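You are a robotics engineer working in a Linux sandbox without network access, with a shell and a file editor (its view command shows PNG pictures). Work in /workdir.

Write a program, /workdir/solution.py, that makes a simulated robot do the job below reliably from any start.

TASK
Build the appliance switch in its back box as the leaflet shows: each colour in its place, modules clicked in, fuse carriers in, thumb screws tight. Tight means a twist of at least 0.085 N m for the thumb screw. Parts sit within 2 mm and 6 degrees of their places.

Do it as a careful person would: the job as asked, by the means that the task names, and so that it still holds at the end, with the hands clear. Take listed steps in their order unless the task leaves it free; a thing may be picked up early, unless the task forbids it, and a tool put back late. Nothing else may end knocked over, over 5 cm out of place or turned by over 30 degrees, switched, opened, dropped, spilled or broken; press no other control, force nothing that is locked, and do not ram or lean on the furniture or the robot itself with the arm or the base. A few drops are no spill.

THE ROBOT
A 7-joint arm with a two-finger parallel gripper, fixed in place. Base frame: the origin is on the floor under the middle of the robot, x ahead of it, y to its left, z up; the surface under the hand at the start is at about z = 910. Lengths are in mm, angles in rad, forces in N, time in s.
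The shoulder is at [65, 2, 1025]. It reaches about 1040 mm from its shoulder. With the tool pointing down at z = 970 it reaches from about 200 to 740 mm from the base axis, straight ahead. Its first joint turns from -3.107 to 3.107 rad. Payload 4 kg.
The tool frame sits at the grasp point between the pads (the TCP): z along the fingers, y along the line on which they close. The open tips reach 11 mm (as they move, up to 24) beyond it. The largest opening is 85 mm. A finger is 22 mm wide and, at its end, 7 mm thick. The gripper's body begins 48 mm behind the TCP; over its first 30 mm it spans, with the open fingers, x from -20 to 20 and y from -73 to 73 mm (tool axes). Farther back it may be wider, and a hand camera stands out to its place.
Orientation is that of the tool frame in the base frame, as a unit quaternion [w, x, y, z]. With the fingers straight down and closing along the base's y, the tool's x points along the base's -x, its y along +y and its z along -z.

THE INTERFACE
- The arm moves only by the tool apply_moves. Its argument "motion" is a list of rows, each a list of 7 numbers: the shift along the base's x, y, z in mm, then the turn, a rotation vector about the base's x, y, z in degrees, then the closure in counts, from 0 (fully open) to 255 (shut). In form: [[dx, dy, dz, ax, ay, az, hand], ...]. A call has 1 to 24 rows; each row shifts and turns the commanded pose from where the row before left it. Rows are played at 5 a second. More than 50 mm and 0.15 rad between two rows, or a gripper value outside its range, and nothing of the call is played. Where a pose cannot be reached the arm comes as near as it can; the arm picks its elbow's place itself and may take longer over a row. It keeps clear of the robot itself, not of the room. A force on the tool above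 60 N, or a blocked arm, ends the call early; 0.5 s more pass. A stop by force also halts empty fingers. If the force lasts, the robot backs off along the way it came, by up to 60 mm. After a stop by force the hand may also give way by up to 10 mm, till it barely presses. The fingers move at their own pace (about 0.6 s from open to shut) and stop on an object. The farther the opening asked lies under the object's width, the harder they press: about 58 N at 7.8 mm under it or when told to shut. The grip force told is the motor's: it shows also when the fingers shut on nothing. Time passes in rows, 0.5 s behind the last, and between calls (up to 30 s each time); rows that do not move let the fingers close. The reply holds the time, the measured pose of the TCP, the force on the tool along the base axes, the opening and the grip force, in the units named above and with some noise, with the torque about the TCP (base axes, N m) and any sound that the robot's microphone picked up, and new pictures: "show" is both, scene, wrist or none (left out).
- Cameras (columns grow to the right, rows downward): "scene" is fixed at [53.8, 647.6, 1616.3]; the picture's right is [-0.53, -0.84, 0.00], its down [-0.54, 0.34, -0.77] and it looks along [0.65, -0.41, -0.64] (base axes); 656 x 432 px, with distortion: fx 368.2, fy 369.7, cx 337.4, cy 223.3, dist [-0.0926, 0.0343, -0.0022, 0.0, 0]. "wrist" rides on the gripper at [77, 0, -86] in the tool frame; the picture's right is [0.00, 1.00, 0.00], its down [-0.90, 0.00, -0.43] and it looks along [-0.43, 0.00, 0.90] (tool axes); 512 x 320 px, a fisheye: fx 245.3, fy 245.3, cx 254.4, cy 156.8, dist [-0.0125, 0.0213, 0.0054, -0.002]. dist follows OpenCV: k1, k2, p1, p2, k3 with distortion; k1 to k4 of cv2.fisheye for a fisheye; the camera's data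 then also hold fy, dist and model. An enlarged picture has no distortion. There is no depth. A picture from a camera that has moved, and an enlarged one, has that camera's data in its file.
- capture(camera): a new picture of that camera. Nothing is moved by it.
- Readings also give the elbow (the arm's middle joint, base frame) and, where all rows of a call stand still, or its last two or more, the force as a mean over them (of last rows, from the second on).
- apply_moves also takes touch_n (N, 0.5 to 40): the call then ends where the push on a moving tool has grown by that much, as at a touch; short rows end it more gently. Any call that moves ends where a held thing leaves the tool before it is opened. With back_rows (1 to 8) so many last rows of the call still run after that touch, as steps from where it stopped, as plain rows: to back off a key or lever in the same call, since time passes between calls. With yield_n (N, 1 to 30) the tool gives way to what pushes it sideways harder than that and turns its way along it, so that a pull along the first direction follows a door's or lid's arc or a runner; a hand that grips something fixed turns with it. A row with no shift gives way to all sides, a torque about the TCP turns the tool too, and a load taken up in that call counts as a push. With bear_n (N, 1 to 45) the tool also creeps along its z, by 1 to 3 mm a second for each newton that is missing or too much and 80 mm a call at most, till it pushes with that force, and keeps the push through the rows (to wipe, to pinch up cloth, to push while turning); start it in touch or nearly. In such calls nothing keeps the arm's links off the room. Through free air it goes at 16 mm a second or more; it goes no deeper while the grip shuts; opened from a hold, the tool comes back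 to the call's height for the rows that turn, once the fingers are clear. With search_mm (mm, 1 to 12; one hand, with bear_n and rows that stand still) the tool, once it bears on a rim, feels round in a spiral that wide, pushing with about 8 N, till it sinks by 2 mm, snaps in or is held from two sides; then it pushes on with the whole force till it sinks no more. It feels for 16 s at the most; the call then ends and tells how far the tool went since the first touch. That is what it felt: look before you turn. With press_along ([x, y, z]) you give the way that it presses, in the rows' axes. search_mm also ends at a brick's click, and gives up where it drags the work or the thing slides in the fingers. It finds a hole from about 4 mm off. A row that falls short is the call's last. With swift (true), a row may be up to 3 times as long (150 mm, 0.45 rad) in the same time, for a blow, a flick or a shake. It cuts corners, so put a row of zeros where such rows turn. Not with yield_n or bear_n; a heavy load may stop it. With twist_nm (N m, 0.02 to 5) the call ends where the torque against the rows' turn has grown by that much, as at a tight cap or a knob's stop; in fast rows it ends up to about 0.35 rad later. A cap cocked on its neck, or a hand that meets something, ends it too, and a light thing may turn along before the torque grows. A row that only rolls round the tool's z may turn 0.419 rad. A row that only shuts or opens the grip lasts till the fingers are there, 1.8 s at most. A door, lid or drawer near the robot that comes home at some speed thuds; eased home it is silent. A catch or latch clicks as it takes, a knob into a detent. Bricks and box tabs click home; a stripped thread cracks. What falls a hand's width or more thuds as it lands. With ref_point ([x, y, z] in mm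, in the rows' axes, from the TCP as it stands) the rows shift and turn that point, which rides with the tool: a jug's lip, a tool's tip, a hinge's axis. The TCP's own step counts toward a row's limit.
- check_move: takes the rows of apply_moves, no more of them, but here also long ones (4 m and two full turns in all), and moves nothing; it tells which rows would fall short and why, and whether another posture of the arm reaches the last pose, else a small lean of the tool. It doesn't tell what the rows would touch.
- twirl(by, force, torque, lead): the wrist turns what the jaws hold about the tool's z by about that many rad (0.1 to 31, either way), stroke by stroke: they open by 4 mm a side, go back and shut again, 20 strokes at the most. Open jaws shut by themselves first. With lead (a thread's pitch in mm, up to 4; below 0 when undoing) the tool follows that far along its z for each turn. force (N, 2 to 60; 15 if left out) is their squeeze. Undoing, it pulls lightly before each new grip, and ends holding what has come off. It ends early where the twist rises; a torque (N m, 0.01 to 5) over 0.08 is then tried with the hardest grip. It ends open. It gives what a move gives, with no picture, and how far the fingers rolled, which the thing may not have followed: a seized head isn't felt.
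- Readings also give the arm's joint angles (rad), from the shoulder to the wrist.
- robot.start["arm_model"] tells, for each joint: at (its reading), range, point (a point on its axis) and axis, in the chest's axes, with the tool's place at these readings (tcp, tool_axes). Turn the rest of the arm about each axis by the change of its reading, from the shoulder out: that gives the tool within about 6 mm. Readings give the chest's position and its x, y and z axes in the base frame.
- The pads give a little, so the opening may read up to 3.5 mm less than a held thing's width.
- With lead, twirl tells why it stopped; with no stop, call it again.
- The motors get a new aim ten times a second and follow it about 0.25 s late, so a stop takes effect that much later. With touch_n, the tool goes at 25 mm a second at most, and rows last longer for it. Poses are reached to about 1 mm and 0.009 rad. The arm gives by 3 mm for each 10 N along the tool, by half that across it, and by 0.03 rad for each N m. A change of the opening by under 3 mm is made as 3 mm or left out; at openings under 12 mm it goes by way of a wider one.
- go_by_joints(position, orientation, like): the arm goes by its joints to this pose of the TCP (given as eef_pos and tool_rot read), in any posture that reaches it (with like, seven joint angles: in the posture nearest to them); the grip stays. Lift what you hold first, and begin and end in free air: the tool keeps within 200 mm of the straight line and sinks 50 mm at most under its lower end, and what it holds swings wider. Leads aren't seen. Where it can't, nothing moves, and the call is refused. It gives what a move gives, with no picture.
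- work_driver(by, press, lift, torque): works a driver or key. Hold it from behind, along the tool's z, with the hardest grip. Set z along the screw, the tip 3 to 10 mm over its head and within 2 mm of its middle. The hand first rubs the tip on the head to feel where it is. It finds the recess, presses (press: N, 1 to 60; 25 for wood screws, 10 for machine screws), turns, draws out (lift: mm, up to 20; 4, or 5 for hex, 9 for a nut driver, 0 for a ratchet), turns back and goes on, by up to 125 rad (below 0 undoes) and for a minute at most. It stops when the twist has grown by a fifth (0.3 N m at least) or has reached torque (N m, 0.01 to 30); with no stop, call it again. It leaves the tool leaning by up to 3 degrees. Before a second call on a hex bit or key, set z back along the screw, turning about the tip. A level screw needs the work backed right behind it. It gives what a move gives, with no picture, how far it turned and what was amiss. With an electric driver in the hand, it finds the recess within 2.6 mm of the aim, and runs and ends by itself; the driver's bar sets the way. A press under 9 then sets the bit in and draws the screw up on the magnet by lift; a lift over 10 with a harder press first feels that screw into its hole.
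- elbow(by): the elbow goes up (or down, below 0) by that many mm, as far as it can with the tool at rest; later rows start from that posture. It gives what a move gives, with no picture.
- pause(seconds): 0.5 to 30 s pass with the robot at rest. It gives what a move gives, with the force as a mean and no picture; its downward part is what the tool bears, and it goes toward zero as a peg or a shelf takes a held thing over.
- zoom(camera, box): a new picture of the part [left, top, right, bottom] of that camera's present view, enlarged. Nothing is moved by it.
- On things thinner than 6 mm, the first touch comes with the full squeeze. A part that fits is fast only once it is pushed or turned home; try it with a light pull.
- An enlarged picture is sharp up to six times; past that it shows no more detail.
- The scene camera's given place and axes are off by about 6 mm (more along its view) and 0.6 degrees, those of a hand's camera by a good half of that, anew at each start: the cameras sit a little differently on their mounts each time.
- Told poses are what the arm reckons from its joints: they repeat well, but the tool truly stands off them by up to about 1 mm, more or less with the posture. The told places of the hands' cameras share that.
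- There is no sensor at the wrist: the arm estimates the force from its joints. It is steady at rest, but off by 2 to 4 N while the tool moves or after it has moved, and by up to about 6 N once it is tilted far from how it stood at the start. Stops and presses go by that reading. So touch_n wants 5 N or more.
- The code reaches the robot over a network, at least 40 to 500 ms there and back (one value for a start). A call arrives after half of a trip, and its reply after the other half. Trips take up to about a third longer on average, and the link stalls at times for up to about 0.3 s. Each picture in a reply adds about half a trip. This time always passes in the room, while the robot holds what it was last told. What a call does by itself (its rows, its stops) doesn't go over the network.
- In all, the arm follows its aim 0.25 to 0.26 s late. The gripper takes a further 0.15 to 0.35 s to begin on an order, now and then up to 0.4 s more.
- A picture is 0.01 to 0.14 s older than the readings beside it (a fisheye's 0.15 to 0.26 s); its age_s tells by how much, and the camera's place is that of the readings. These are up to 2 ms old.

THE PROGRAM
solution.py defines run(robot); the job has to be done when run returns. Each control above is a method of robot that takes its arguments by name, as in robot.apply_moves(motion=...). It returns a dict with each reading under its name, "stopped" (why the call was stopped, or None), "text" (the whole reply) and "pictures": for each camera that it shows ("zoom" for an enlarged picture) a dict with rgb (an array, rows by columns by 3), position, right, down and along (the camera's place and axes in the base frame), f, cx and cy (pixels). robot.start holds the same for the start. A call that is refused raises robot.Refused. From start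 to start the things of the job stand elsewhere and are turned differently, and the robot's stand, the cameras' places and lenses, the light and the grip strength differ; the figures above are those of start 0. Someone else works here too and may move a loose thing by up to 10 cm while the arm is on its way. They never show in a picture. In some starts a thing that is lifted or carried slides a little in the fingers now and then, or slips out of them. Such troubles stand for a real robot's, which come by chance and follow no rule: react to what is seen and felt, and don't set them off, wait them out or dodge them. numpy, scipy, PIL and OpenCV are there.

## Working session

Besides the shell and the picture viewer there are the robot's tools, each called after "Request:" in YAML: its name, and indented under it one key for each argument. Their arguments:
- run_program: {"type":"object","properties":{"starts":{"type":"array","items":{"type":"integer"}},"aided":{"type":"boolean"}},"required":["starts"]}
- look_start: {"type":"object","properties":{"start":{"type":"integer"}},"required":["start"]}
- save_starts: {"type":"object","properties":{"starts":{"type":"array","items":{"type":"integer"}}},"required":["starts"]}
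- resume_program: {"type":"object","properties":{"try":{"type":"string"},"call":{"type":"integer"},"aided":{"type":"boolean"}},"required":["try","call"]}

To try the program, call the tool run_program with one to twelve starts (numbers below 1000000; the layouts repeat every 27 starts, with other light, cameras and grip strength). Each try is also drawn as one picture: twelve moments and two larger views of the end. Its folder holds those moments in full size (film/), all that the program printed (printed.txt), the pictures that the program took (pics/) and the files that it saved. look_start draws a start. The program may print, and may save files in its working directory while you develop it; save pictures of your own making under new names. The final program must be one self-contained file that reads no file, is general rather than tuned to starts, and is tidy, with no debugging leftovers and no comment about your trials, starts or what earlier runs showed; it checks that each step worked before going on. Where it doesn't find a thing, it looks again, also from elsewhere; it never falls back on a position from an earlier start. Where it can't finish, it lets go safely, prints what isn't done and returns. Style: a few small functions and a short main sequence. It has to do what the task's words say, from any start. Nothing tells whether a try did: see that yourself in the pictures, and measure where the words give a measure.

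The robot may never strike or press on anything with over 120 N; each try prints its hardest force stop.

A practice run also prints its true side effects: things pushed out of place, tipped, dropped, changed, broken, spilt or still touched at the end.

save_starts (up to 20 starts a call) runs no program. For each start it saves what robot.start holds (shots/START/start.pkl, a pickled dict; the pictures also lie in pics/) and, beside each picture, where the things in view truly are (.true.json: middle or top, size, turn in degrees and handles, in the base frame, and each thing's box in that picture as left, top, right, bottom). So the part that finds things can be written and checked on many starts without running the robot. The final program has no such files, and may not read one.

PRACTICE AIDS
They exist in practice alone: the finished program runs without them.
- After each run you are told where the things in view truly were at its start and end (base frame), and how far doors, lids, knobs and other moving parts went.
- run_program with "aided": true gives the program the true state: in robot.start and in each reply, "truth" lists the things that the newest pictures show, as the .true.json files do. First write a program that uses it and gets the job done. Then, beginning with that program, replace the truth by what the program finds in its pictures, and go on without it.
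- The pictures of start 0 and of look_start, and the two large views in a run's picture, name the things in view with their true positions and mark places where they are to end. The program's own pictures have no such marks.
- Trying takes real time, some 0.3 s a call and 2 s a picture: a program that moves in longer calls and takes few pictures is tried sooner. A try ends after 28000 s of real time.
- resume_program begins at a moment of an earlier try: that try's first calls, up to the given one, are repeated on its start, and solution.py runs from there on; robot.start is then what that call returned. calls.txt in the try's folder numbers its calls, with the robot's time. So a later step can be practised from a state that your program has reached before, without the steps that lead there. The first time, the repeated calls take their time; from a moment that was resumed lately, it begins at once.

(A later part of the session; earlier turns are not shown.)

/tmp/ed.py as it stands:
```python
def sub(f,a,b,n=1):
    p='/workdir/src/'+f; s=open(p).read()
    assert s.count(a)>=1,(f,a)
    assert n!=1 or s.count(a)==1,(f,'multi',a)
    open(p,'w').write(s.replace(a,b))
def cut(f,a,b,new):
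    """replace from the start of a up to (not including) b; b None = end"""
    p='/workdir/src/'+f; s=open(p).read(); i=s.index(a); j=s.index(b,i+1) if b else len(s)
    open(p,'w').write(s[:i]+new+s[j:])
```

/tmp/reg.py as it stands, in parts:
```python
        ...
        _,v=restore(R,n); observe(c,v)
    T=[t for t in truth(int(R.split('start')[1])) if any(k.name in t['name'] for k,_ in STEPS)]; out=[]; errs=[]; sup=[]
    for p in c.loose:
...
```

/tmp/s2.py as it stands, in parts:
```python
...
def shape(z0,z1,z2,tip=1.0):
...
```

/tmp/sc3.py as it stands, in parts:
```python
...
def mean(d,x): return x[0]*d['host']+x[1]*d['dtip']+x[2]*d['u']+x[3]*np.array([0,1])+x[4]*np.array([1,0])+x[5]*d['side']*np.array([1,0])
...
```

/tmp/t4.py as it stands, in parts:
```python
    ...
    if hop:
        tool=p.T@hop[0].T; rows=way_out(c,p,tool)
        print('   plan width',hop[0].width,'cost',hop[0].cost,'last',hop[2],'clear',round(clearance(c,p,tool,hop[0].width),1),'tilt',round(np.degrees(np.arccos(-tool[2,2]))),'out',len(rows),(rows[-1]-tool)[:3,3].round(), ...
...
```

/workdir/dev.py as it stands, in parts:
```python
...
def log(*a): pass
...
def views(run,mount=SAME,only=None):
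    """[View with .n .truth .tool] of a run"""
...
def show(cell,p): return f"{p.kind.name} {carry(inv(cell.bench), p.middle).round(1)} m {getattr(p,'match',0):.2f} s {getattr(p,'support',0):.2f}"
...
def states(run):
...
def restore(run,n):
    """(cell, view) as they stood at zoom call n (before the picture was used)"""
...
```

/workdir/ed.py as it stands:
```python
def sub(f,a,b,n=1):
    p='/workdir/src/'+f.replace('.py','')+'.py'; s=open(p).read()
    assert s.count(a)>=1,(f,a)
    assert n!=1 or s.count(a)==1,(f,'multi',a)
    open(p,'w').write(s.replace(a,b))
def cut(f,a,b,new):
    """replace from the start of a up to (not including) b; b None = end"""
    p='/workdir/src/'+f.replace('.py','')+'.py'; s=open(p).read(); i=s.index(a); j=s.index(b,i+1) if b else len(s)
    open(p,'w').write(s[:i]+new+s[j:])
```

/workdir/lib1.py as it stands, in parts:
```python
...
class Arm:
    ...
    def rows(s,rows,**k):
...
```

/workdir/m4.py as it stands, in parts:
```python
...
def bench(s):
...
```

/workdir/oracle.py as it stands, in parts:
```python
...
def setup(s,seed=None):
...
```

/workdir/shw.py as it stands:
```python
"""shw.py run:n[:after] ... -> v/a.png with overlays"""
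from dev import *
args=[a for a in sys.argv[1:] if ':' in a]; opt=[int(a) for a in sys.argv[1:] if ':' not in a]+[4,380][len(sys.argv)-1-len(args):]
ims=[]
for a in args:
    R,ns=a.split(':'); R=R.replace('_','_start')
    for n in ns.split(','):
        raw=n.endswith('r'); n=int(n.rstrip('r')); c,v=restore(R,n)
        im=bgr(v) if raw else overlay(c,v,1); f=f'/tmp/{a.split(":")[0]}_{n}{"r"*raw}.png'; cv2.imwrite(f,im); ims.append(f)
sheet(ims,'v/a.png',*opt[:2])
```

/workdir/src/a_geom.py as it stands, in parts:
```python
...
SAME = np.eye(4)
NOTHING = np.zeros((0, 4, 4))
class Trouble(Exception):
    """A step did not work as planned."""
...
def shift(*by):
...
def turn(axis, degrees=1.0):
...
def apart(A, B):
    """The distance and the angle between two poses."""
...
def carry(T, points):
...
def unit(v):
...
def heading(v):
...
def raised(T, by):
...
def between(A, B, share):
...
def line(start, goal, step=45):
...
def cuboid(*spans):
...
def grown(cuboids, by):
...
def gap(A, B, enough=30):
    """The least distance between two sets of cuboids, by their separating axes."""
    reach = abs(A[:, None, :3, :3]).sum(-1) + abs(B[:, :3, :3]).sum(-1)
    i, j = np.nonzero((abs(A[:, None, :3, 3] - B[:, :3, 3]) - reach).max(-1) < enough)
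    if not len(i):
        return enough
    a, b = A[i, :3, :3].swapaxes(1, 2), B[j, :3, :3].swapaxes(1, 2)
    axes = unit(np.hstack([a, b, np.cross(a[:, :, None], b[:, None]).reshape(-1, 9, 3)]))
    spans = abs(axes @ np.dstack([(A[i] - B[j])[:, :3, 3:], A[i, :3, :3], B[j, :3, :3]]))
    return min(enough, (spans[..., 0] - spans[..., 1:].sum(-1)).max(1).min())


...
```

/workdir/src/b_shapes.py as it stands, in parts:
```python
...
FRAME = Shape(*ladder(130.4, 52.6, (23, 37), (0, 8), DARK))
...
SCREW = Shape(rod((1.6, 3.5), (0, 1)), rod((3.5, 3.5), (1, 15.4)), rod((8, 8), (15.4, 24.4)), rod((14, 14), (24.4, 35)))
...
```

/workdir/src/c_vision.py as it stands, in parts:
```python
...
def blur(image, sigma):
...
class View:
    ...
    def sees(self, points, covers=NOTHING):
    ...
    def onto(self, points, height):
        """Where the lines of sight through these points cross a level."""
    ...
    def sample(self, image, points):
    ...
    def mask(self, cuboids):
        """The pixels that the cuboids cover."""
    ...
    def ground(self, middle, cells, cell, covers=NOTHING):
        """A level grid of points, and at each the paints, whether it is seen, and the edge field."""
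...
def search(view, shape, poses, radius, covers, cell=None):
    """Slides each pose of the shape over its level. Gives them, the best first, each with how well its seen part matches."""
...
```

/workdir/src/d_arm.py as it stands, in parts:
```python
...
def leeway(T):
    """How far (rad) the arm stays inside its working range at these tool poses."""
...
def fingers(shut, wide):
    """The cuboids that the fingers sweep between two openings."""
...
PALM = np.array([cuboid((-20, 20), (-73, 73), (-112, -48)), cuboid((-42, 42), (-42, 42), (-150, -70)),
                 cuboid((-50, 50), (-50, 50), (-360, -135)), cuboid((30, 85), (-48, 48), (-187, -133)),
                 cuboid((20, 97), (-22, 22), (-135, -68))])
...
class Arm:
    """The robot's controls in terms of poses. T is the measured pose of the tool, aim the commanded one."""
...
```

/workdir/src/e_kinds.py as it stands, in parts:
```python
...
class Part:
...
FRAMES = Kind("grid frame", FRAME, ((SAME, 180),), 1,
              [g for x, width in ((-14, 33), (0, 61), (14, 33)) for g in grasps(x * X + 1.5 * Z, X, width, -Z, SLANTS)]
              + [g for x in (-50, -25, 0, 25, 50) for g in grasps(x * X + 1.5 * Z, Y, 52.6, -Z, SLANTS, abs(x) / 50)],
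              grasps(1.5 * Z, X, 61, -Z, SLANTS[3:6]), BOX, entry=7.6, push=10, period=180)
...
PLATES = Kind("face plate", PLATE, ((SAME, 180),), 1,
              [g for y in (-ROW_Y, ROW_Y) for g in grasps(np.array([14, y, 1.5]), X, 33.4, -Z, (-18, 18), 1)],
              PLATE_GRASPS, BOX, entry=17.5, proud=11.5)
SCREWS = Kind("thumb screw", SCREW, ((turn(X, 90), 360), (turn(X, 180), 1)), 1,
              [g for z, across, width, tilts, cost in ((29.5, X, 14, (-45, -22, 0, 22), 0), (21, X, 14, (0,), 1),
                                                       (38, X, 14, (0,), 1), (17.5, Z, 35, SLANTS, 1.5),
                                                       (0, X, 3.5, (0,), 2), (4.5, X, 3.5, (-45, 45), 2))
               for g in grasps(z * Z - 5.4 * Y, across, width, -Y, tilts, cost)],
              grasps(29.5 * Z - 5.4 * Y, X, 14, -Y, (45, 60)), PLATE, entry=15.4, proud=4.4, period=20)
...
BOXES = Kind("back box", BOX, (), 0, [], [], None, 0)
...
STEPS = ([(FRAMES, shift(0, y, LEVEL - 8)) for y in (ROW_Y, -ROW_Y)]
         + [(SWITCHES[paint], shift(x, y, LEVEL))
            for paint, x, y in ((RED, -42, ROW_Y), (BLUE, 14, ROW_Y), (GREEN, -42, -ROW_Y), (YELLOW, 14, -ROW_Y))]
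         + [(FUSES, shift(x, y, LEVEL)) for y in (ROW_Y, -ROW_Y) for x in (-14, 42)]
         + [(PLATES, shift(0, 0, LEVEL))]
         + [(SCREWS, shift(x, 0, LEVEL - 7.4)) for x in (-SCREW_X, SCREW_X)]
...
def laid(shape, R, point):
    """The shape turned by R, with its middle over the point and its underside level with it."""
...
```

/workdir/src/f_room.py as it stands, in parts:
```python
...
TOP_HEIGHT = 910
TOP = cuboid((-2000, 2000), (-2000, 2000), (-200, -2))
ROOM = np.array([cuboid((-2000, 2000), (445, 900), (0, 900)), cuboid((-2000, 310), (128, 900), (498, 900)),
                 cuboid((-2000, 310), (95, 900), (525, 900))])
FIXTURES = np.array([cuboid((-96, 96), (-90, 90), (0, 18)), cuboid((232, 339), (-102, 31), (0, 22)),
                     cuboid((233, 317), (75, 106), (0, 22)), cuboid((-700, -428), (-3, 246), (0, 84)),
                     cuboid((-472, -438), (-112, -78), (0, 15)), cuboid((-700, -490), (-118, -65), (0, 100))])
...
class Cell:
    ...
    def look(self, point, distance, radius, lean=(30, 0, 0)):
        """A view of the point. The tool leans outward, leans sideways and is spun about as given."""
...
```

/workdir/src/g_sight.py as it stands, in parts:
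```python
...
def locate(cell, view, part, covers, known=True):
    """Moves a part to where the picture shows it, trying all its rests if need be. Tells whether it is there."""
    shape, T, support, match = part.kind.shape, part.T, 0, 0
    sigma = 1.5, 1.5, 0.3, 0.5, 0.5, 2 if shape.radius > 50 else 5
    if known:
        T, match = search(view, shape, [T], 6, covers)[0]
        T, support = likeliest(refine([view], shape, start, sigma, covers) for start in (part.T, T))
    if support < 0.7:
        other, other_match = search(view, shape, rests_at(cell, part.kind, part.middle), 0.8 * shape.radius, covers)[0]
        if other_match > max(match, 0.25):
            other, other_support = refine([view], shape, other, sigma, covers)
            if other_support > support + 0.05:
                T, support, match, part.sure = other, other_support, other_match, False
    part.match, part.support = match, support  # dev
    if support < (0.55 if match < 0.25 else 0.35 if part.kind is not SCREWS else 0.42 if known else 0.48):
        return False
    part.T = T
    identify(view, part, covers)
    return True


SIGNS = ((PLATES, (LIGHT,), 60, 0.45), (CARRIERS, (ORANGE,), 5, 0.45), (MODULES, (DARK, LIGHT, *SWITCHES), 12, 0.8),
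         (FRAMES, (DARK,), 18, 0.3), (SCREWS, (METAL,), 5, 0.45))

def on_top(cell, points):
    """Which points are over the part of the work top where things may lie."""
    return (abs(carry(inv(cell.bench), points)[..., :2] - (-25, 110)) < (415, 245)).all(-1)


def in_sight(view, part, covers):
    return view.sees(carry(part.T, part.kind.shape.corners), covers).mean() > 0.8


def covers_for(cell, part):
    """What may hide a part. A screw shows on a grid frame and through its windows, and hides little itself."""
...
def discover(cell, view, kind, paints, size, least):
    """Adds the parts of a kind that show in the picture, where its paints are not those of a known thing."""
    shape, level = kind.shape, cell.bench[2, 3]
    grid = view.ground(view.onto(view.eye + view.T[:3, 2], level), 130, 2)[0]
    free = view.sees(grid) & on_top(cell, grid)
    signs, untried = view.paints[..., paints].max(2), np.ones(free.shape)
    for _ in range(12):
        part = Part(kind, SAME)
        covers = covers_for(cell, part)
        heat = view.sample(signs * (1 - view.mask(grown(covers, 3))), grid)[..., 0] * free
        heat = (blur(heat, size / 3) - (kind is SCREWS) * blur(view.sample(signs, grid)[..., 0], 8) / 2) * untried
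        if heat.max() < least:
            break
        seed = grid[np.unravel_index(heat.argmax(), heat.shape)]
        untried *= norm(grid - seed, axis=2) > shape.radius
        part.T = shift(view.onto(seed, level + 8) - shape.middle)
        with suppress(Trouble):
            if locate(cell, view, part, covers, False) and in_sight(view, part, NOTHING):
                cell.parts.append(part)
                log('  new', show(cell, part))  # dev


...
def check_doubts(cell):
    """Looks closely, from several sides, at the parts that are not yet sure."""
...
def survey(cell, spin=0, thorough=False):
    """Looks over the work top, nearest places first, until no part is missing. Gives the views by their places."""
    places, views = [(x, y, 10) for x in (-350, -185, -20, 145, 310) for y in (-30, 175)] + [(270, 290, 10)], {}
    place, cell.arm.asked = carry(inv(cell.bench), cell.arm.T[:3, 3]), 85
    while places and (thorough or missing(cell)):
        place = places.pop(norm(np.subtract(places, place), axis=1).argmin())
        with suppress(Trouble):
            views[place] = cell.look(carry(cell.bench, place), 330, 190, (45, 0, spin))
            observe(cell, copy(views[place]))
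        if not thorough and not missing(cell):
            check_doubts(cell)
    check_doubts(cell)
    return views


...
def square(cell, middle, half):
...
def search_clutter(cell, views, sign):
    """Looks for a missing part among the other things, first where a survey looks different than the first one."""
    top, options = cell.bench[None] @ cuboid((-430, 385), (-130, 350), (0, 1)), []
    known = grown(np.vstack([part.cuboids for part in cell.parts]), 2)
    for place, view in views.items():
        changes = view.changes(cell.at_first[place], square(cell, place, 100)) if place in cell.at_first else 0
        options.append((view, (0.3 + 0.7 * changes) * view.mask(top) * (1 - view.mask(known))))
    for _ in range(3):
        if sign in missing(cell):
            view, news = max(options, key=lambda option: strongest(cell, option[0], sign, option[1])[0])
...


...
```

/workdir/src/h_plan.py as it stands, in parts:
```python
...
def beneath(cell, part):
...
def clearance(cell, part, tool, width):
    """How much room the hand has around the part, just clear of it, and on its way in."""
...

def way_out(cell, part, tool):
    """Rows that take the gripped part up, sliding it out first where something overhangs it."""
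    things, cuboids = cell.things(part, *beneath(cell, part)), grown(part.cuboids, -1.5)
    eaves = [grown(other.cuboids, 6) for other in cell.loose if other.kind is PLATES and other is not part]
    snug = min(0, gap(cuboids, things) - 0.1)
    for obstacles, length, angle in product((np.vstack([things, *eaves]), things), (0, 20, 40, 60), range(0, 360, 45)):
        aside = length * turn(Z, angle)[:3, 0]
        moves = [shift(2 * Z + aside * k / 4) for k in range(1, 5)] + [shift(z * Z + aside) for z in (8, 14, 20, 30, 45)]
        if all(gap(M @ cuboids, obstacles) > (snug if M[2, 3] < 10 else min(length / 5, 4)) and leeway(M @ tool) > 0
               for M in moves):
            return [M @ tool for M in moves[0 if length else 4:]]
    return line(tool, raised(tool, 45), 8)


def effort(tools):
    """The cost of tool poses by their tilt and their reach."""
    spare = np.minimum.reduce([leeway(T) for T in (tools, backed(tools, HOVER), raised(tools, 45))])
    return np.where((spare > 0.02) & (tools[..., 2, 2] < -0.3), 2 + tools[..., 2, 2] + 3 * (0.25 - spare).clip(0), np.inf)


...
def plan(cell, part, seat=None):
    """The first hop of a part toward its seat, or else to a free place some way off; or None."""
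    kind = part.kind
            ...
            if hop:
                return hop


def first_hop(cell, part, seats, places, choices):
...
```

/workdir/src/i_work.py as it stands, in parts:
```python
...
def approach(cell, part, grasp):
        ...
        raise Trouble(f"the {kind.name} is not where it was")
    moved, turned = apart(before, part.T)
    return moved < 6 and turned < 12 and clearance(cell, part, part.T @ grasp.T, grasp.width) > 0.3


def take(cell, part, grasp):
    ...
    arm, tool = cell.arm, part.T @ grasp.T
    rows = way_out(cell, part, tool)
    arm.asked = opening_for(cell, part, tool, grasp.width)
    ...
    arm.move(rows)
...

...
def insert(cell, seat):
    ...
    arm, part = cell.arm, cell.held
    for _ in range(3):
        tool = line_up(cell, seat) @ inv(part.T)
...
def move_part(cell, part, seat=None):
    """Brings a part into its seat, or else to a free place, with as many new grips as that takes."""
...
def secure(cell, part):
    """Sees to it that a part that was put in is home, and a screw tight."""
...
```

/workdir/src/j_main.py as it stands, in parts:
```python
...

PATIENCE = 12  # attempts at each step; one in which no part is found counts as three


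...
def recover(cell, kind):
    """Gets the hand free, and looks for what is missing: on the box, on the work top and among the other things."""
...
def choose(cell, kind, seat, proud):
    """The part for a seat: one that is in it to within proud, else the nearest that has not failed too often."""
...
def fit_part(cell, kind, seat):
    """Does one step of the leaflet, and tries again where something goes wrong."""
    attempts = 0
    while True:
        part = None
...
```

View /workdir/v/a.png

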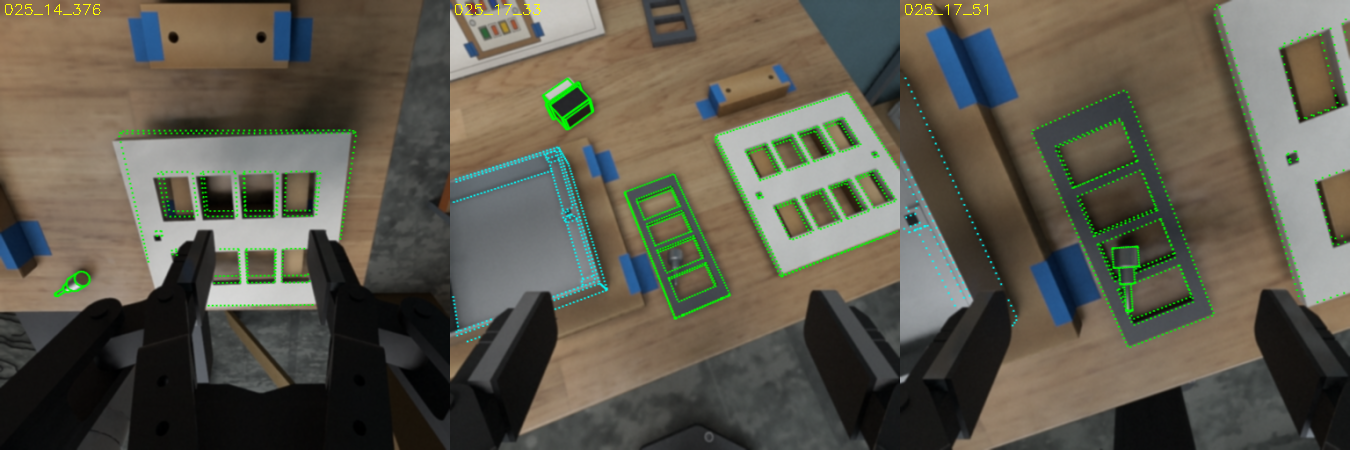

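```bash
cd /workdir && cat > /tmp/e9.py <<'E'
from ed import *
sub('f_room','''TOP = cuboid((-2000, 2000), (-2000, 2000), (-200, -2))
''','''TOP = cuboid((-2000, 2000), (-2000, 2000), (-200, -2))
FIELD = cuboid((-560, 397), (-148, 360), (0, 1))  # the part of the work top where things are looked for
''')
cut('g_sight','def on_top(cell, points):','def in_sight','')
sub('g_sight','''    free = view.sees(grid) & on_top(cell, grid)
''','''    free = view.sees(grid) & (abs(carry(inv(cell.bench @ FIELD), grid)[..., :2]) < 1).all(-1)
''')
sub('g_sight','''0.42 if known else 0.48):
        return False
''','''0.42 if known else 0.48):
        return known and not part.faults and match > 0.05 and support > 0.35  # it may just be faint in this picture
''')
cut('g_sight','    top, options = cell.bench[None] @ cuboid','    for _ in range(3):','''    known, options = grown(np.vstack([part.cuboids for part in cell.parts]), 2), []
    for place, view in views.items():
        changes = view.changes(cell.at_first[place], square(cell, place, 100)) if place in cell.at_first else 0
        news = 0.7 * changes + 0.3 * (1 - view.mask(cell.bench @ np.vstack([[cell.leaflet], FIXTURES[3:]])))
        options.append((view, news * view.mask([cell.bench @ FIELD]) * (1 - view.mask(known))))
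''')
cut('h_plan','def way_out(cell, part, tool):','def effort','''def way_out(cell, part, tool):
    """Rows that take the gripped part up, sliding and turning it out first where something overhangs it; or None."""
    things, cuboids = cell.things(part, *beneath(cell, part)), grown(part.cuboids, -1.5)
    plate = np.vstack([NOTHING, *(other.cuboids for other in cell.loose if other.kind is PLATES and other is not part)])
    snug = min(0, gap(cuboids, things) - 0.1)
    slides = sorted(product((0, 20, 40, 60), (0, -15, 15, -30, 30), range(0, 360, 30)), key=lambda s: s[0] + 2 * abs(s[1]))
    for obstacles, (length, spin, angle) in product((np.vstack([things, grown(plate, 6)]), things), slides):
        moves = [shift(part.middle + 2 * Z + share * length * turn(Z, angle)[:3, 0]) @ turn(Z, share * spin) @ shift(-part.middle)
                 for share in (0.25, 0.5, 0.75, 1)]
        lifts, margin = [raised(moves[-1], z) for z in (6, 12, 18, 28, 43)], min((length + abs(spin)) / 5, 4)
        if (all(gap(M @ cuboids, obstacles) > margin for M in lifts[1:])
                and all(gap(M @ cuboids, obstacles) > snug for M in moves + lifts[:1])
                and leeway(np.array(moves + lifts) @ tool).min() > 0):
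            return [M @ tool for M in (moves + lifts if margin else lifts)]
    if all(gap(raised(cuboids, z), plate) > 0 for z in (12, 20, 28)):
        return line(tool, raised(tool, 45), 8)


''')
sub('h_plan','''            if hop:
                return hop
''','''            if hop and way_out(cell, part, part.T @ hop[0].T):
                return hop
''')
sub('i_work','''    moved, turned = apart(before, part.T)
    return moved < 6 and turned < 12 and clearance(cell, part, part.T @ grasp.T, grasp.width) > 0.3
''','''    (moved, turned), tool = apart(before, part.T), part.T @ grasp.T
    return moved < 6 and turned < 12 and clearance(cell, part, tool, grasp.width) > 0.3 and way_out(cell, part, tool)
''')
sub('j_main','''PATIENCE = 12  # attempts at each step; one in which no part is found counts as three
''','''ATTEMPTS, SEARCHES = 14, 5  # for each step: in all, and in a row without finding a part
''')
cut('j_main','    attempts = 0\n    while True:','def run','''    misses = 0
    for attempt in range(ATTEMPTS):
        part = None
        try:
            if attempt:
                recover(cell, kind)
            part = choose(cell, kind, seat, kind.entry - 1 if attempt < 5 else kind.proud + 2)
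            if part.fallen and not part.sure:
                move_part(cell, part)
                check_doubts(cell)
                part = choose(cell, kind, seat, 0)
            if not part.seated:
                move_part(cell, part, seat)
            return secure(cell, part)
        except Exception as trouble:
            log('TROUBLE', trouble, '' if isinstance(trouble, Trouble) else __import__('traceback').format_exc())  # dev
            misses = 0 if part else misses + 1
            if part:
                part.faults += 1
            if misses == SEARCHES or attempt == ATTEMPTS - 1:
                raise Trouble(trouble) from trouble


''')
E
./rx /tmp/e9.py; sed -i 's/^print(\[ (inv.*$/t0=time.time(); W=way_out(c,part,tool); print([untwist(inv(c.bench)@r@inv(tool)@c.bench)[5].round() for r in W],[ (inv(c.bench)@r)[:3,3].round()-(inv(c.bench)@tool)[:3,3].round() for r in W],time.time()-t0)/; /^C=/d; /^print(np.array/d' /tmp/t5.py; ./rx /tmp/t5.py; cat > /tmp/t8.py <<'E'
from dev import *
import dev
for s in (16,17,20,15,24):
    R=f'025_start{s}'; S=states(R); L=[l for l in open(f'runs/{R}/log.txt') if '] leaflet' in l]; n0=int(L[-1][1:].split()[0])
    ns=[n for n in sorted(S) if n>n0][:11]; xs,ys=np.arange(-540,400,20),np.arange(-140,341,20); cnt=np.zeros((len(ys),len(xs)),int)
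    for n in ns:
        c,v=restore(R,n); C=carry(c.bench,np.stack(np.meshgrid(xs,ys,[0]),-1)[:,:,0])[:,:,None]+np.array(list(product((-15,15),(-15,15),(0,20))))
        cnt+=v.sees(C,c.bench@np.vstack([[c.leaflet],FIXTURES[3:]])).mean(-1)>.8
    print(s,ns); print('\n'.join(''.join('.123456789'[min(k,9)] for k in row) for row in cnt[::-1][::(1 if s==16 else 3)]))
E
./rx /tmp/t8.py
```

```text
[[ 138.74 -137.5     7.16]
 [ 104.7   -98.2     7.04]
 [ 237.01  -52.39    7.63]
 [ 202.96  -13.08    7.51]] [[ 212.46 -106.67   21.75]
 [ 358.52   39.27   22.53]]
[np.float64(4.0), np.float64(7.0), np.float64(11.0), np.float64(15.0), np.float64(15.0), np.float64(15.0), np.float64(15.0), np.float64(15.0), np.float64(15.0)] [array([-9., -6.,  2.]), array([-17., -11.,   2.]), array([-26., -16.,   2.]), array([-35., -21.,   2.]), array([-35., -21.,   8.]), array([-35., -21.,  14.]), array([-35., -21.,  20.]), array([-35., -21.,  30.]), array([-35., -21.,  45.])] 0.09771943092346191
16 [19, 21, 23, 25, 27, 29, 31, 33, 35, 37, 39]
1111111111111.......................23333333322
...1112222211.......................23333433333
.....12222211.......................23334443333
......2222211.......................23344444432
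.......222221........................3344444442
.......222331........................4444444443
.......223333......................555544444423
.......1333444443444444445454444444545555544322
.......2344444443444444434344444444445555555422
.......3444444543444444433333444444434555555433
.......3344444553443334433333344333344444555333
.......3344444455433334433333444333344443344333
.......3344333455433334443333444333454433334333
.......2334333354433334443433444333444433333332
.......2233333234443334444434444334443333333322
.......2233322233333334333433344434443322333322
.......2232222233332222222322222224332322223322
.......2222222232222222222322222222211222222222
11111122222222221222222212211122222211222222221
11111112222222222222222211111122222211222222211
....1111222222222322222211111122111112222222211
.....111122222222331112211111222111122222222111
.....111122222122211112221111222111122211222111
.....111112211112111111221112222111112111111111
...11....112111.1111112111111222111111.111111..
17 [21, 23, 25, 27, 29, 31, 33, 35, 37, 39, 41]
111122222211........................23333333333
......222221........................23333333333
.......222233.......................65544443332
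.......3444444453444444444444444444544655554433
.......3334433445333334433433443333355443443333
.......2333333334443334443443443334443333333322
......12222222221222222223322222222212222222221
......11122222222311122211111222112322222222111
...11...11211112222111222112222111122211121111.
20 [19, 21, 23, 25, 27, 29, 31, 33, 35, 37, 39]
....1112111.......................1223333332222
......12332........................243333344443
.......3333333222333223333332233332333334444443
.......2333333442444444443232444444424544443322
.......3344433444433334433334443334554443444222
.......2233333343433344444434443333332333333322
......12232222221222222221121222222212222233221
......11122222222221112211112222122322222222211
..1111...1211112111112222222222111111.112221..1
15 [18, 20, 22, 24, 26, 28, 30, 32, 34, 36, 38]
111222222211......................1233333333333
.....1223332.......................333444433333
.......333333433444334442..........655544444432
.......3444445553444444435444444445545555555433
.......3344434555433334434333344333434433334333
.......2233333334443334434434444434433433333332
11111122222222222222222212222222222212222222211
.....111222222222332222211111222111112222222111
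..1111..1122111111111112221112221111221111111..
24 [19, 21, 23, 25, 27, 29, 31, 33, 35, 37, 39]
1111122222222221........................2233332
.....133332223221.......................2333322
.......3333333342......................55555534
.......3444444544444444534444444332545555555332
.......3344555555444444454333344334334443333332
.......2233434433333333344433344434344443333321
11122222222222232222222212222222223322222222111
.....112222222222332222222211222111112221112111
1111111111222222111211111111112222122221111111.
```

```bash
cd /workdir && cat > /tmp/e10.py <<'E'
from ed import *
sub('g_sight','for y in (-30, 175)]','for y in (-45, 170)]')
E
./rx /tmp/e10.py; sed -i "s/T=\[t for t in truth(int(R.split('start')\[1\]))/T=[t for t in truth(int(R.split('start')[1])%27)/" /tmp/reg.py; (./rx /tmp/reg.py 025_start{14,15,16,17,18,19} > /tmp/o1.txt 2>&1 & ./rx /tmp/reg.py 025_start{20,21,22,23,24,25} > /tmp/o2.txt 2>&1; wait); cut -c1-330 /tmp/o1.txt /tmp/o2.txt
```

```text
025_start14 17 unsure 0 err 1.1 cpu 55 ['thumb screw [ 122.3 -108.4    7. ] m 0.55 s 0.61 (grid frame 123)']
025_start15 18 unsure 1 err 1.7 cpu 48 ['thumb screw [234.7 224.1   6.9] m 0.65 s 0.48 (grid frame 71)', 'grid frame [111.  342.5   4. ] m 0.36 s 0.37 (fuse carrier 174)']
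025_start16 17 unsure 0 err 1.9 cpu 66 ['thumb screw [291.1 240.9   6.9] m 0.63 s 0.56 (grid frame 177)']
025_start17 17 unsure 1 err 2.2 cpu 69 ['thumb screw [130.8 -68.1  11.3] m 0.21 s 0.53 (grid frame 29)']
025_start18 17 unsure 0 err 1.7 cpu 61 ['thumb screw [178.3 -54.    7. ] m 0.60 s 0.51 (grid frame 46)']
025_start19 17 unsure 0 err 1.7 cpu 66 ['thumb screw [ 16.5 138.6   7.2] m 0.50 s 0.50 (green switch module 66)']
025_start20 17 unsure 0 err 3.0 cpu 52 ['thumb screw [112.9  45.3   7.2] m 0.54 s 0.59 (fuse carrier 55)']
025_start21 17 unsure 1 err 2.1 cpu 64 ['thumb screw [266.  125.2   6.9] m 0.62 s 0.56 (grid frame 97)']
025_start22 16 unsure 0 err 1.4 cpu 55 ['thumb screw [266.9 211.8   6.9] m 0.52 s 0.65 (grid frame 136)']
025_start23 17 unsure 1 err 2.9 cpu 77 ['thumb screw [225.7  96.7   7. ] m 0.57 s 0.76 (grid frame 94)']
025_start24 17 unsure 0 err 1.4 cpu 66 ['thumb screw [127.  -34.9  11.4] m 0.43 s 0.56 (grid frame 10)']
025_start25 17 unsure 0 err 3.7 cpu 60 ['thumb screw [345.2  89.5   7.1] m 0.61 s 0.52 (thumb screw 111)']
```

```bash
cd /workdir && cat oracle.py | head -70; (for s in 14 15 16 17 18 19; do python3 oracle.py $s 2>&1 | tail -1 | cut -c1-200; done > /tmp/o1.txt &  for s in 20 21 22 23 24 25; do python3 oracle.py $s 2>&1 | tail -1 | cut -c1-200; done > /tmp/o2.txt; wait); cat /tmp/o1.txt /tmp/o2.txt
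```

```text
"""Kinematic run of the whole job with perfect perception: tests planning and routing."""
from dev import *
import dev, random
G=dev.__dict__
def setup(s,seed=None):
    cell=Cell(Fake(s)); cell.bench=B=true_bench(s); cell.parts=[Part(BOXES,B,True)]
    cell.leaflet=shift(-45,240,0)@LEAFLET_LEAN@cuboid((-222,222),(-6,40),(0,312))
    src=s if seed is None else seed%14
    M=B@inv(true_bench(src))
    for t in truth(src):
        k=[k for k,_ in STEPS if k.name in t['name']]
        if not k: continue
        sh,T=tpose(t); k=k[0]; T=M@T
        low=carry(T,sh.corners)[:,2].min()-910
        T=shift(0,0,(22 if k is PLATES else low if k is SCREWS and low>2 else 0)-low)@T
        if seed is not None and k.host in (FRAME,FUSE): T=shift(carry(T,sh.middle))@turn(Z,random.Random(seed+len(cell.parts)).uniform(0,360))@shift(-carry(T,sh.middle))@T
        cell.parts.append(Part(k,T,False,True))
    r=random.Random(seed or s)
    while True:
        T=laid(SCREW,turn(Z,r.uniform(0,360))@turn(X,90),carry(B,(r.uniform(60,370),r.uniform(-130,230),0)))
        if gap(T@SCREW.cuboids,cell.things())>3: break
    cell.parts.append(Part(SCREWS,T,False,True))
    for p in cell.loose:
        if gap(p.cuboids,(B@cell.leaflet)[None])<3: cell.leaflet=shift(0,60,0)@cell.leaflet
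    cell.arm.robot.T=home(B[:3,3]); cell.arm.read(cell.arm.robot.reply())
    return cell
def grip(self,o):
    self.asked=min(max(o,0),85); self.play([self.aim]); w=getattr(self,'width',0); self.opening=max(self.opening,w)
_read=Arm.read
def read(self,r):
    x=_read(self,r); c=G.get('CELL')
    if c and c.held: self.opening=max(self.opening,c.grasp.width)
    return x
Arm.read=read; Arm.grip=grip
_take=take
def take2(cell,part,grasp):
    cell.arm.width=grasp.width; HOPS.append(part.kind.name[:3]); _take(cell,part,grasp); cell.arm.width=0
G['take']=take2; G['observe']=lambda *a:None; G['refine']=lambda v,s,T,*a,**k:(T,.8)
Fake.twirl=lambda s,**k:dict(s.reply(),stopped='twist',opening=22)
Arm.view=lambda *a:True
G['search_box']=G['search_clutter']=lambda *a:None; G['PATIENCE']=3
_tighten=tighten
def tighten2(cell,screw):
    cell.arm.width=14; _tighten(cell,screw); cell.arm.width=0
G['tighten']=tighten2
_feel=Arm.feel
def feel(self,goal,force=6): return _feel(self,raised(goal,4) if self.asked==0 else goal,force)
Arm.feel=feel
HOPS=[]; OUT=[]
def log(*a):
    if a[0]=='TROUBLE': OUT.append(str(a[1])+str(a[2])[-300:])
G['log']=log
_route=Cell.route
def job(s,seed=None):
    cell=setup(s,seed); HOPS.clear(); t0=time.time(); bad=[]
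    for kind,seat in STEPS:
        OUT.clear(); seat=cell.bench@seat
        try: fit_part(cell,kind,seat)
        except Trouble as e:
            p=min((p for p in cell.loose if p.kind is kind),key=lambda p:norm(p.middle-seat[:3,3]),default=None)
            bad.append(f"FAIL {kind.name} {carry(inv(cell.bench),p.middle).round()[:2] if p else ''} r{norm((p.middle-SHOULDER)[:2]) if p else 0:.0f} {set(OUT)}")
            if cell.held: cell.held=None
            if p: cell.parts.remove(p)
            cell.parts.append(Part(kind,seat,True)); continue
        if OUT: bad.append(f"{kind.name} {len(OUT)} {set(OUT)}")
    print(s,seed,'hops',len(HOPS),'sim',round(cell.arm.robot.t),'cpu',round(time.time()-t0),*bad,sep=' ',flush=True)
if __name__=='__main__':
    for a in sys.argv[1:]:
        job(*map(int,a.split(',')))
14 None hops 31 sim 724 cpu 30
15 None hops 33 sim 776 cpu 26
16 None hops 29 sim 712 cpu 23
17 None hops 34 sim 778 cpu 30
18 None hops 35 sim 806 cpu 36
19 None hops 31 sim 728 cpu 24
20 None hops 29 sim 712 cpu 26
21 None hops 32 sim 750 cpu 28
22 None hops 31 sim 748 cpu 29
23 None hops 34 sim 791 cpu 28
24 None hops 32 sim 762 cpu 29
25 None hops 32 sim 750 cpu 31
```

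```bash
cd /workdir && cat > /tmp/t9.py <<'E'
from dev import *
import dev
for n in (24,26):
    cell,view=restore('025_start22',n)
    kind,paints,size,least=SIGNS[2]
    level=cell.bench[2,3]; shape=kind.shape
    grid = view.ground(view.onto(view.eye + view.T[:3, 2], level), 130, 2)[0]
    free = view.sees(grid) & (abs(carry(inv(cell.bench @ FIELD), grid)[..., :2]) < 1).all(-1)
    signs=view.paints[..., paints].max(2)
    part=Part(kind,SAME); covers=covers_for(cell,part)
    heat = view.sample(signs * (1 - view.mask(grown(covers, 3))), grid)[..., 0] * free
    near=norm(carry(inv(cell.bench),grid)[...,:2]-(-238,-140),axis=2)<25
    h=blur(heat,size/3)*near; seed=grid[np.unravel_index(h.argmax(), h.shape)]
    print(n,h.max(),carry(inv(cell.bench),seed))
    part.T = shift(view.onto(seed, level + 8) - shape.middle)
    print(locate(cell,view,part,covers,False),show(cell,part),in_sight(view,part,NOTHING))
E
./rx /tmp/t9.py; grep "grid frame" runs/025_start15/log.txt | head -8 | cut -c1-120; python3 shw.py 025_22:24,26 025_15:34,36,38 3 450
```

```text
24 0.88284963 [-236.66 -134.21    0.  ]
True module [-241.  -137.6   12.3] m 0.56 s 0.68 False
26 0.87268025 [-240.89 -133.63    0.  ]
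True green switch [-239.4 -138.9   12.7] m 0.48 s 0.55 False
[28 76s]   new grid frame [140.    1.7   4.1] up [ 0. -0.  1.] m 0.54 s 0.95 
[30 83s]   seen grid frame [140.4   1.3   4.5] up [ 0. -0.  1.] m 0.60 s 0.86 
[30 83s]   new grid frame [208.6 158.8   4.6] up [0. 0. 1.] m 0.67 s 0.92 
[32 88s]   seen grid frame [209.1 158.4   4.4] up [0. 0. 1.] m 0.67 s 0.87 
[34 92s]   seen grid frame [208.8 158.7   4.4] up [0. 0. 1.] m 0.62 s 0.88 
[36 96s]   seen grid frame [208.5 159.2   4.2] up [ 0. -0.  1.] m 0.55 s 0.80 
[38 100s]   seen grid frame [208.  158.9   4.8] up [0. 0. 1.] m 0.67 s 0.90 
[40 104s]   seen grid frame [140.2   1.2   4.1] up [ 0. -0.  1.] m 0.62 s 0.84 
```

View /workdir/v/a.png

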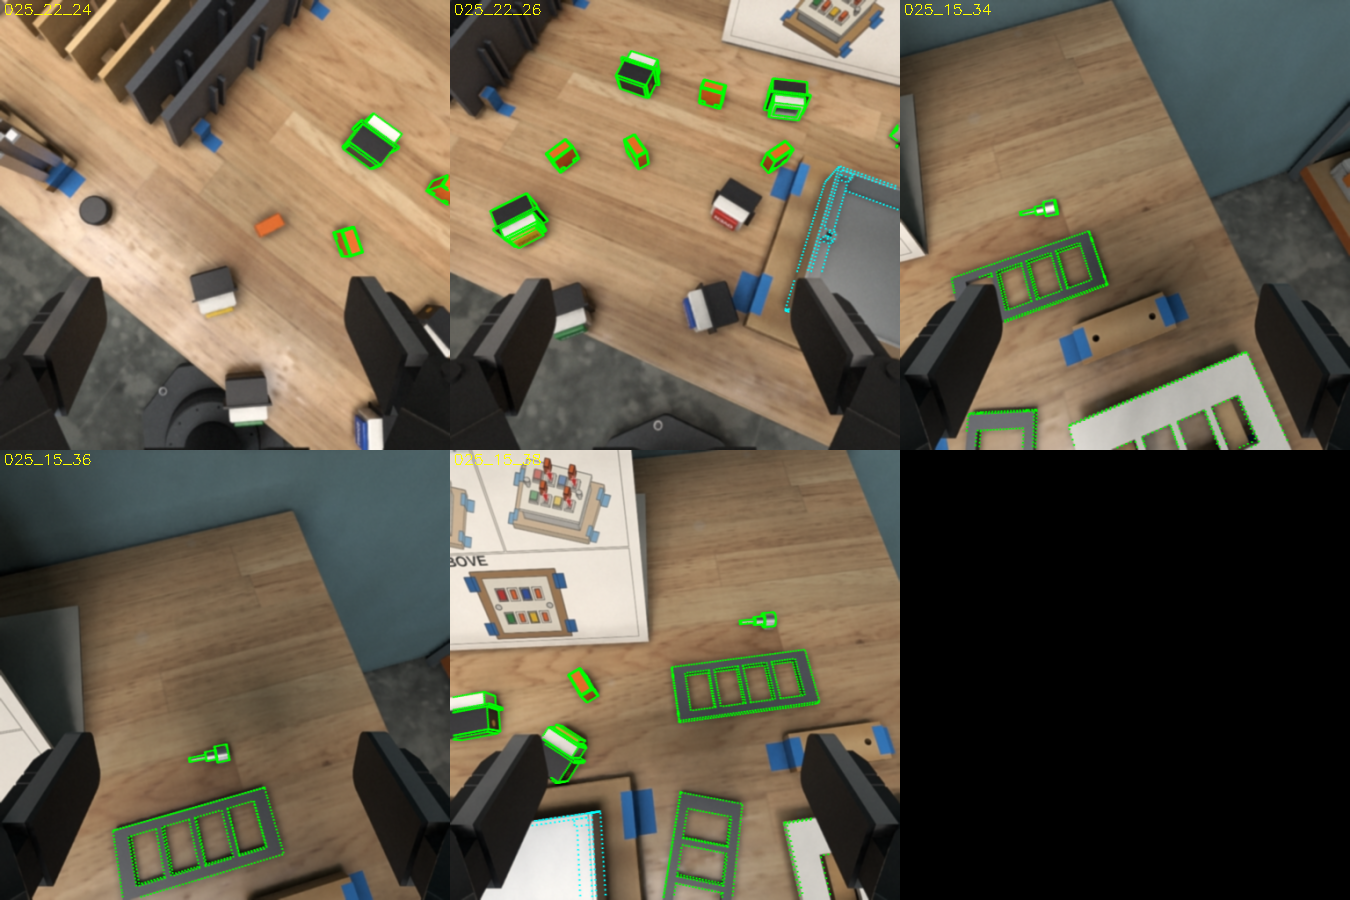

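```bash
cd /workdir && grep -h "  new " runs/02[345]_*/log.txt | python3 -c "
import sys,re,collections
D=collections.defaultdict(list)
for l in sys.stdin:
    m=re.search(r'new (.*?) \[.* m (\S+) s (\S+)',l); k=m[1] if 'switch' not in m[1] and 'module' not in m[1] else 'module'; D[k].append((float(m[3]),float(m[2])))
for k,v in D.items(): print(k,len(v),sorted(v)[:8])
"; cat > /tmp/t10.py <<'E'
import sys; sys.argv=sys.argv[:1]
from dev import *
import dev
real=Arm.view
import oracle
class V(View):
    def __init__(s,arm,point,radius):
        v, size = carry(inv(arm.T @ arm.camera), point), np.array([512,320]); L=arm.lens
        middle = [L["cx"], L["cy"]] + L["f"] * np.arctan2(norm(v[:2]), v[2]) * unit(v[:2])
        half = int(np.clip(L["f"] * np.arctan2(radius, norm(v)), 44, size.min() / 2))
        s.T=arm.T@arm.camera; s.eye=s.T[:3,3]; s.hand=arm.T@np.vstack([fingers(84,87),PALM[:2]]); s.size=np.array([512,512]); s.centre=np.array([256,256.]); s.f=F
Arm.view=lambda a,p,r:V(a,p,r)
c,v=restore('025_start22',24); F=v.f; print(F,v.centre)
xs,ys=np.arange(-500,381,10),np.arange(-140,241,10)
for name,places in (('old',[(x,y) for x in (-350,-185,-20,145,310) for y in (-30,175)]),('45',[(x,y) for x in (-350,-185,-20,145,310) for y in (-45,170)]),('70',[(x,y) for x in (-350,-185,-20,145,310) for y in (-70,150)]),
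   ('70b',[(x,-70) for x in (-380,-245,-110,25,160,295)]+[(x,160) for x in (-330,-170,-10,150,310)]),('90b',[(x,-90) for x in (-380,-245,-110,25,160,295)]+[(x,150) for x in (-330,-170,-10,150,310)])):
    out=[]
    for s in (22,16,17,20,15,24):
        c=oracle.setup(s); c.arm.asked=85; cnt=0
        C=carry(c.bench,np.stack(np.meshgrid(xs,ys,[0]),-1)[:,:,0])[:,:,None]+np.array(list(product((-19,19),(-19,19),(0,24))))
        ok=np.array([[gap(shift(x,y,10)[None]@np.diag([15,15,9,1]),np.vstack([FIXTURES,[c.leaflet]]))>0 for x in xs] for y in ys])
        for p in places+[(270,290)]:
            v=c.look(carry(c.bench,(*p,10)),330,190,(45,0,0)); cnt=cnt+(v.sees(C).mean(-1)>.8)
        out.append((int(((cnt==0)&ok).sum()),int(((cnt==1)&ok).sum())))
    print(name,out,ok.sum(),flush=True)
E
./rx /tmp/t10.py
```

```text
module 299 [(0.39, 0.69), (0.42, 0.38), (0.42, 0.59), (0.43, 0.68), (0.44, 0.49), (0.45, 0.6), (0.46, 0.5), (0.47, 0.52)]
fuse carrier 145 [(0.5, 0.61), (0.5, 0.64), (0.52, 0.7), (0.54, 0.69), (0.54, 0.71), (0.56, 0.5), (0.56, 0.59), (0.57, 0.59)]
grid frame 74 [(0.64, 0.33), (0.74, 0.56), (0.75, 0.53), (0.77, 0.52), (0.77, 0.57), (0.77, 0.59), (0.78, 0.53), (0.79, 0.49)]
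thumb screw 95 [(0.49, 0.43), (0.5, 0.35), (0.5, 0.37), (0.5, 0.4), (0.5, 0.4), (0.5, 0.52), (0.5, 0.52), (0.51, 0.29)]
402.6 [256.7 255.3]
old [(15, 409), (20, 423), (21, 445), (16, 412), (14, 420), (13, 396)] 2257
45 [(1, 355), (1, 375), (7, 393), (3, 383), (3, 368), (5, 306)] 2257
70 [(0, 266), (0, 288), (0, 313), (0, 316), (0, 277), (0, 252)] 2257
70b [(0, 104), (0, 108), (0, 150), (0, 93), (0, 129), (1, 175)] 2257
90b [(0, 88), (0, 105), (0, 124), (0, 94), (0, 99), (0, 199)] 2257
```

```bash
cd /workdir && cat > /tmp/e11.py <<'E'
from ed import *
cut('g_sight','    places, views = [(x, y, 10) for x','    while places','''    places = [(x, -70, 10) for x in range(-380, 300, 135)] + [(x, 160, 10) for x in range(-330, 320, 160)] + [(270, 290, 10)]
    place, views, cell.arm.asked = carry(inv(cell.bench), cell.arm.T[:3, 3]), {}, 85
''')
cut('g_sight','    if support < (0.55 if match < 0.25','        return known and','''    least = 0.35 if part.kind is not SCREWS else 0.42 if known else 0.48
    if support < (0.55 if match < 0.25 or shape.radius > 50 and not known else least):
''')
E
./rx /tmp/e11.py; sed -i "s/G\['PATIENCE'\]=3/G['ATTEMPTS']=3/" oracle.py; grep -n "def survey" -A16 src/g_sight.py; (for s in 0 1 2 3 4 5 6; do python3 oracle.py $s 2>&1 | tail -1 | cut -c1-200; done > /tmp/o1.txt &  for s in 7 8 9 10 11 12 13; do python3 oracle.py $s 2>&1 | tail -1 | cut -c1-200; done > /tmp/o2.txt; wait); cat /tmp/o1.txt /tmp/o2.txt; ./rx /tmp/reg.py 025_start15
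```

```text
172:def survey(cell, spin=0, thorough=False):
173-    """Looks over the work top, nearest places first, until no part is missing. Gives the views by their places."""
174-    places = [(x, -70, 10) for x in range(-380, 300, 135)] + [(x, 160, 10) for x in range(-330, 320, 160)] + [(270, 290, 10)]
175-    place, views, cell.arm.asked = carry(inv(cell.bench), cell.arm.T[:3, 3]), {}, 85
176-    while places and (thorough or missing(cell)):
177-        place = places.pop(norm(np.subtract(places, place), axis=1).argmin())
178-        with suppress(Trouble):
179-            views[place] = cell.look(carry(cell.bench, place), 330, 190, (45, 0, spin))
180-            observe(cell, copy(views[place]))
181-        if not thorough and not missing(cell):
182-            check_doubts(cell)
183-    check_doubts(cell)
184-    return views
185-
186-
187-def overview(cell):
188-    """The view of the whole box, always from the same place."""
0 None hops 29 sim 701 cpu 29
1 None hops 32 sim 803 cpu 28
2 None hops 32 sim 765 cpu 33
3 None hops 35 sim 808 cpu 37
4 None hops 32 sim 767 cpu 34
5 None hops 32 sim 724 cpu 28
6 None hops 30 sim 669 cpu 17
7 None hops 29 sim 702 cpu 24
8 None hops 34 sim 808 cpu 24
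9 None hops 32 sim 771 cpu 24
10 None hops 31 sim 728 cpu 29
11 None hops 36 sim 795 cpu 26
12 None hops 34 sim 802 cpu 38
13 None hops 30 sim 725 cpu 22
025_start15 17 unsure 0 err 1.7 cpu 31 ['thumb screw [234.7 224.1   6.9] m 0.65 s 0.48 (grid frame 71)']
```

```bash
cd /workdir && cat > /tmp/e12.py <<'E'
from ed import *
sub('h_plan','def way_out(cell, part, tool):','def way_out(cell, part, grasp):')
sub('h_plan','''    things, cuboids = cell.things(part, *beneath(cell, part)), grown(part.cuboids, -1.5)
    plate =''','''    things, tool = cell.things(part, *beneath(cell, part)), part.T @ grasp.T
    cuboids = np.vstack([grown(part.cuboids, -1.5), tool @ fingers(grasp.width, grasp.width)])
    plate =''')
sub('h_plan','way_out(cell, part, part.T @ hop[0].T)','way_out(cell, part, hop[0])')
sub('i_work','''    (moved, turned), tool = apart(before, part.T), part.T @ grasp.T
    return moved < 6 and turned < 12 and clearance(cell, part, tool, grasp.width) > 0.3 and way_out(cell, part, tool)
''','''    (moved, turned), room = apart(before, part.T), clearance(cell, part, part.T @ grasp.T, grasp.width)
    return moved < 6 and turned < 12 and room > 0.3 and way_out(cell, part, grasp)
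''')
sub('i_work','rows = way_out(cell, part, tool)','rows = way_out(cell, part, grasp)')
E
./rx /tmp/e12.py; sed -i 's/way_out(c,p,tool)/way_out(c,p,hop[0])/' /tmp/n2.py /tmp/t4.py; cat > /tmp/t11.py <<'E'
import sys; A=sys.argv[1:]; sys.argv=sys.argv[:1]
from dev import *
import dev, oracle
r=np.random.default_rng(int(A[0])); stats={}
for k in range(70):
    c=oracle.setup(int(r.integers(26))); plate=[p for p in c.loose if p.kind is PLATES][0]
    f=[p for p in c.loose if p.kind is FRAMES][0]; c.parts=[p for p in c.parts if p.kind is not SCREWS]
    while True:
        f.T=laid(FRAME,turn(Z,r.uniform(0,360)),carry(c.bench,(r.uniform(110,330),r.uniform(-130,90),0)))
        if gap(f.cuboids,c.things(f))>1 and gap(raised(f.cuboids,18),plate.cuboids)<0: break
    for _ in range(2):
        while True:
            T=laid(SCREW,turn(Z,r.uniform(0,360))@turn(X,90),f.middle*(1,1,0)+(r.uniform(-110,110),r.uniform(-110,110),910))
            if gap(T@SCREW.cuboids,c.things())>1 and carry(inv(c.bench),T[:3,3])[1]>-130 and gap(raised(T@SCREW.cuboids,18),plate.cuboids)>0: break
        c.parts.append(Part(SCREWS,T,False,True))
    t0=time.time(); hop=plan(c,f,c.bench@STEPS[0][1]); key='ok'
    if hop:
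        tool=f.T@hop[0].T; rows=[tool]+way_out(c,f,hop[0])
        g=min(gap(between(a,b,t)@inv(tool)@f.cuboids,plate.cuboids) for a,b in zip(rows,rows[1:]) for t in (.25,.5,.75,1))
        key='ok' if g>2 else 'tight' if g>0 else 'HIT'
        if g<=2: print(key,round(g,1),(rows[-1]-tool)[:3,3].round())
    else:
        cl=copy(c); cl.parts=[p for p in c.parts if p.kind in (PLATES,BOXES) or p is f]
        key='after clearing' if plan(cl,f,c.bench@STEPS[0][1]) else 'none'
        if key=='none': print('none',carry(inv(c.bench),f.middle).round(),round(heading((inv(c.bench)@f.T)[:3,0])),round(time.time()-t0))
    stats[key]=stats.get(key,0)+1
print(stats)
E
(./rx /tmp/t11.py 0 > /tmp/o1.txt 2>&1 & ./rx /tmp/t11.py 1 > /tmp/o2.txt 2>&1; wait); cat /tmp/o1.txt /tmp/o2.txt
```

```text
Still running in the background as job /tmp/bash_jobs.1000/60dc3ee67a17 (pid 31258).
```

```bash
cd /workdir && cat /tmp/o1.txt /tmp/o2.txt; ps aux | grep t11 | head -3
```

```text
agent    31266  0.0  0.1   5260  4256 ?        S    18:15   0:00 /bin/bash ./rx /tmp/t11.py 0
agent    31267  0.0  0.1   5260  4204 ?        S    18:15   0:00 /bin/bash ./rx /tmp/t11.py 1
```

```bash
cd /workdir && kill -- -$(cat /tmp/bash_jobs.1000/60dc3ee67a17/pid); sed -i 's/for k in range(70):/for k in range(40):/; s/    stats\[key\]=stats.get(key,0)+1/    stats[key]=stats.get(key,0)+1; print(k,key,round(time.time()-t0),end="; ",flush=True)/' /tmp/t11.py; (timeout 240 ./rx /tmp/t11.py 0 > /tmp/o1.txt 2>&1 & timeout 240 ./rx /tmp/t11.py 1 > /tmp/o2.txt 2>&1; wait); pkill -f t11.py; cat /tmp/o1.txt; echo; cat /tmp/o2.txt
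```

```text
(no output)
```

```bash
cd /workdir && sed -i '1a import faulthandler; faulthandler.dump_traceback_later(25,exit=True)' /tmp/t11.py; timeout 60 ./rx /tmp/t11.py 0 2>&1 | tail -20
```

```text
Timeout (0:00:25)!
Thread 0x00007f41402d1780 (most recent call first):
  <invalid frame>
```

```bash
cd /workdir && cat > /tmp/e13.py <<'E'
from ed import *
sub('a_geom','np.cross(a[:, :, None], b[:, None]).reshape(-1, 9, 3)]))','np.cross(a[:, :, None], b[:, None]).reshape(-1, 9, 3) + 1e-6]))')
E
./rx /tmp/e13.py; sed -i '2d' /tmp/t11.py; (timeout 400 ./rx /tmp/t11.py 0 > /tmp/o1.txt 2>&1 & timeout 400 ./rx /tmp/t11.py 1 > /tmp/o2.txt 2>&1; wait); pkill -f t11.py; cat /tmp/o1.txt; echo; cat /tmp/o2.txt
```

```text
0 ok 0; 1 ok 0; 2 after clearing 9; 3 ok 0; 4 ok 0; 5 ok 0; 6 ok 0; 7 ok 0; 8 after clearing 10; 9 ok 0; 10 ok 0; 11 ok 0; 12 ok 0; 13 ok 0; 14 ok 0; 15 ok 0; 16 ok 0; 17 ok 0; 18 ok 0; 19 ok 1; 20 ok 0; 21 ok 1; 22 ok 0; 23 ok 0; 24 ok 0; 25 ok 0; 26 ok 1; 27 ok 0; 28 ok 0; 29 ok 0; 30 ok 0; 31 ok 0; 32 ok 1; 33 ok 0; 34 ok 1; 35 ok 0; 36 ok 0; 37 ok 0; 38 ok 0; 39 after clearing 9; {'ok': 37, 'after clearing': 3}

0 ok 1; 1 ok 0; 2 ok 0; 3 after clearing 9; 4 after clearing 9; 5 ok 0; 6 ok 0; 7 ok 1; 8 after clearing 8; 9 ok 0; 10 ok 0; 11 ok 0; 12 ok 1; 13 after clearing 9; 14 ok 0; 15 ok 1; 16 ok 0; 17 ok 0; 18 ok 0; 19 ok 1; 20 ok 1; 21 ok 0; 22 ok 0; 23 ok 0; 24 ok 0; 25 ok 1; 26 ok 0; 27 ok 0; 28 ok 0; 29 ok 0; 30 ok 0; 31 ok 0; 32 ok 0; 33 ok 0; 34 ok 0; 35 ok 0; 36 ok 0; 37 ok 0; 38 ok 0; 39 ok 0; {'ok': 36, 'after clearing': 4}
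```

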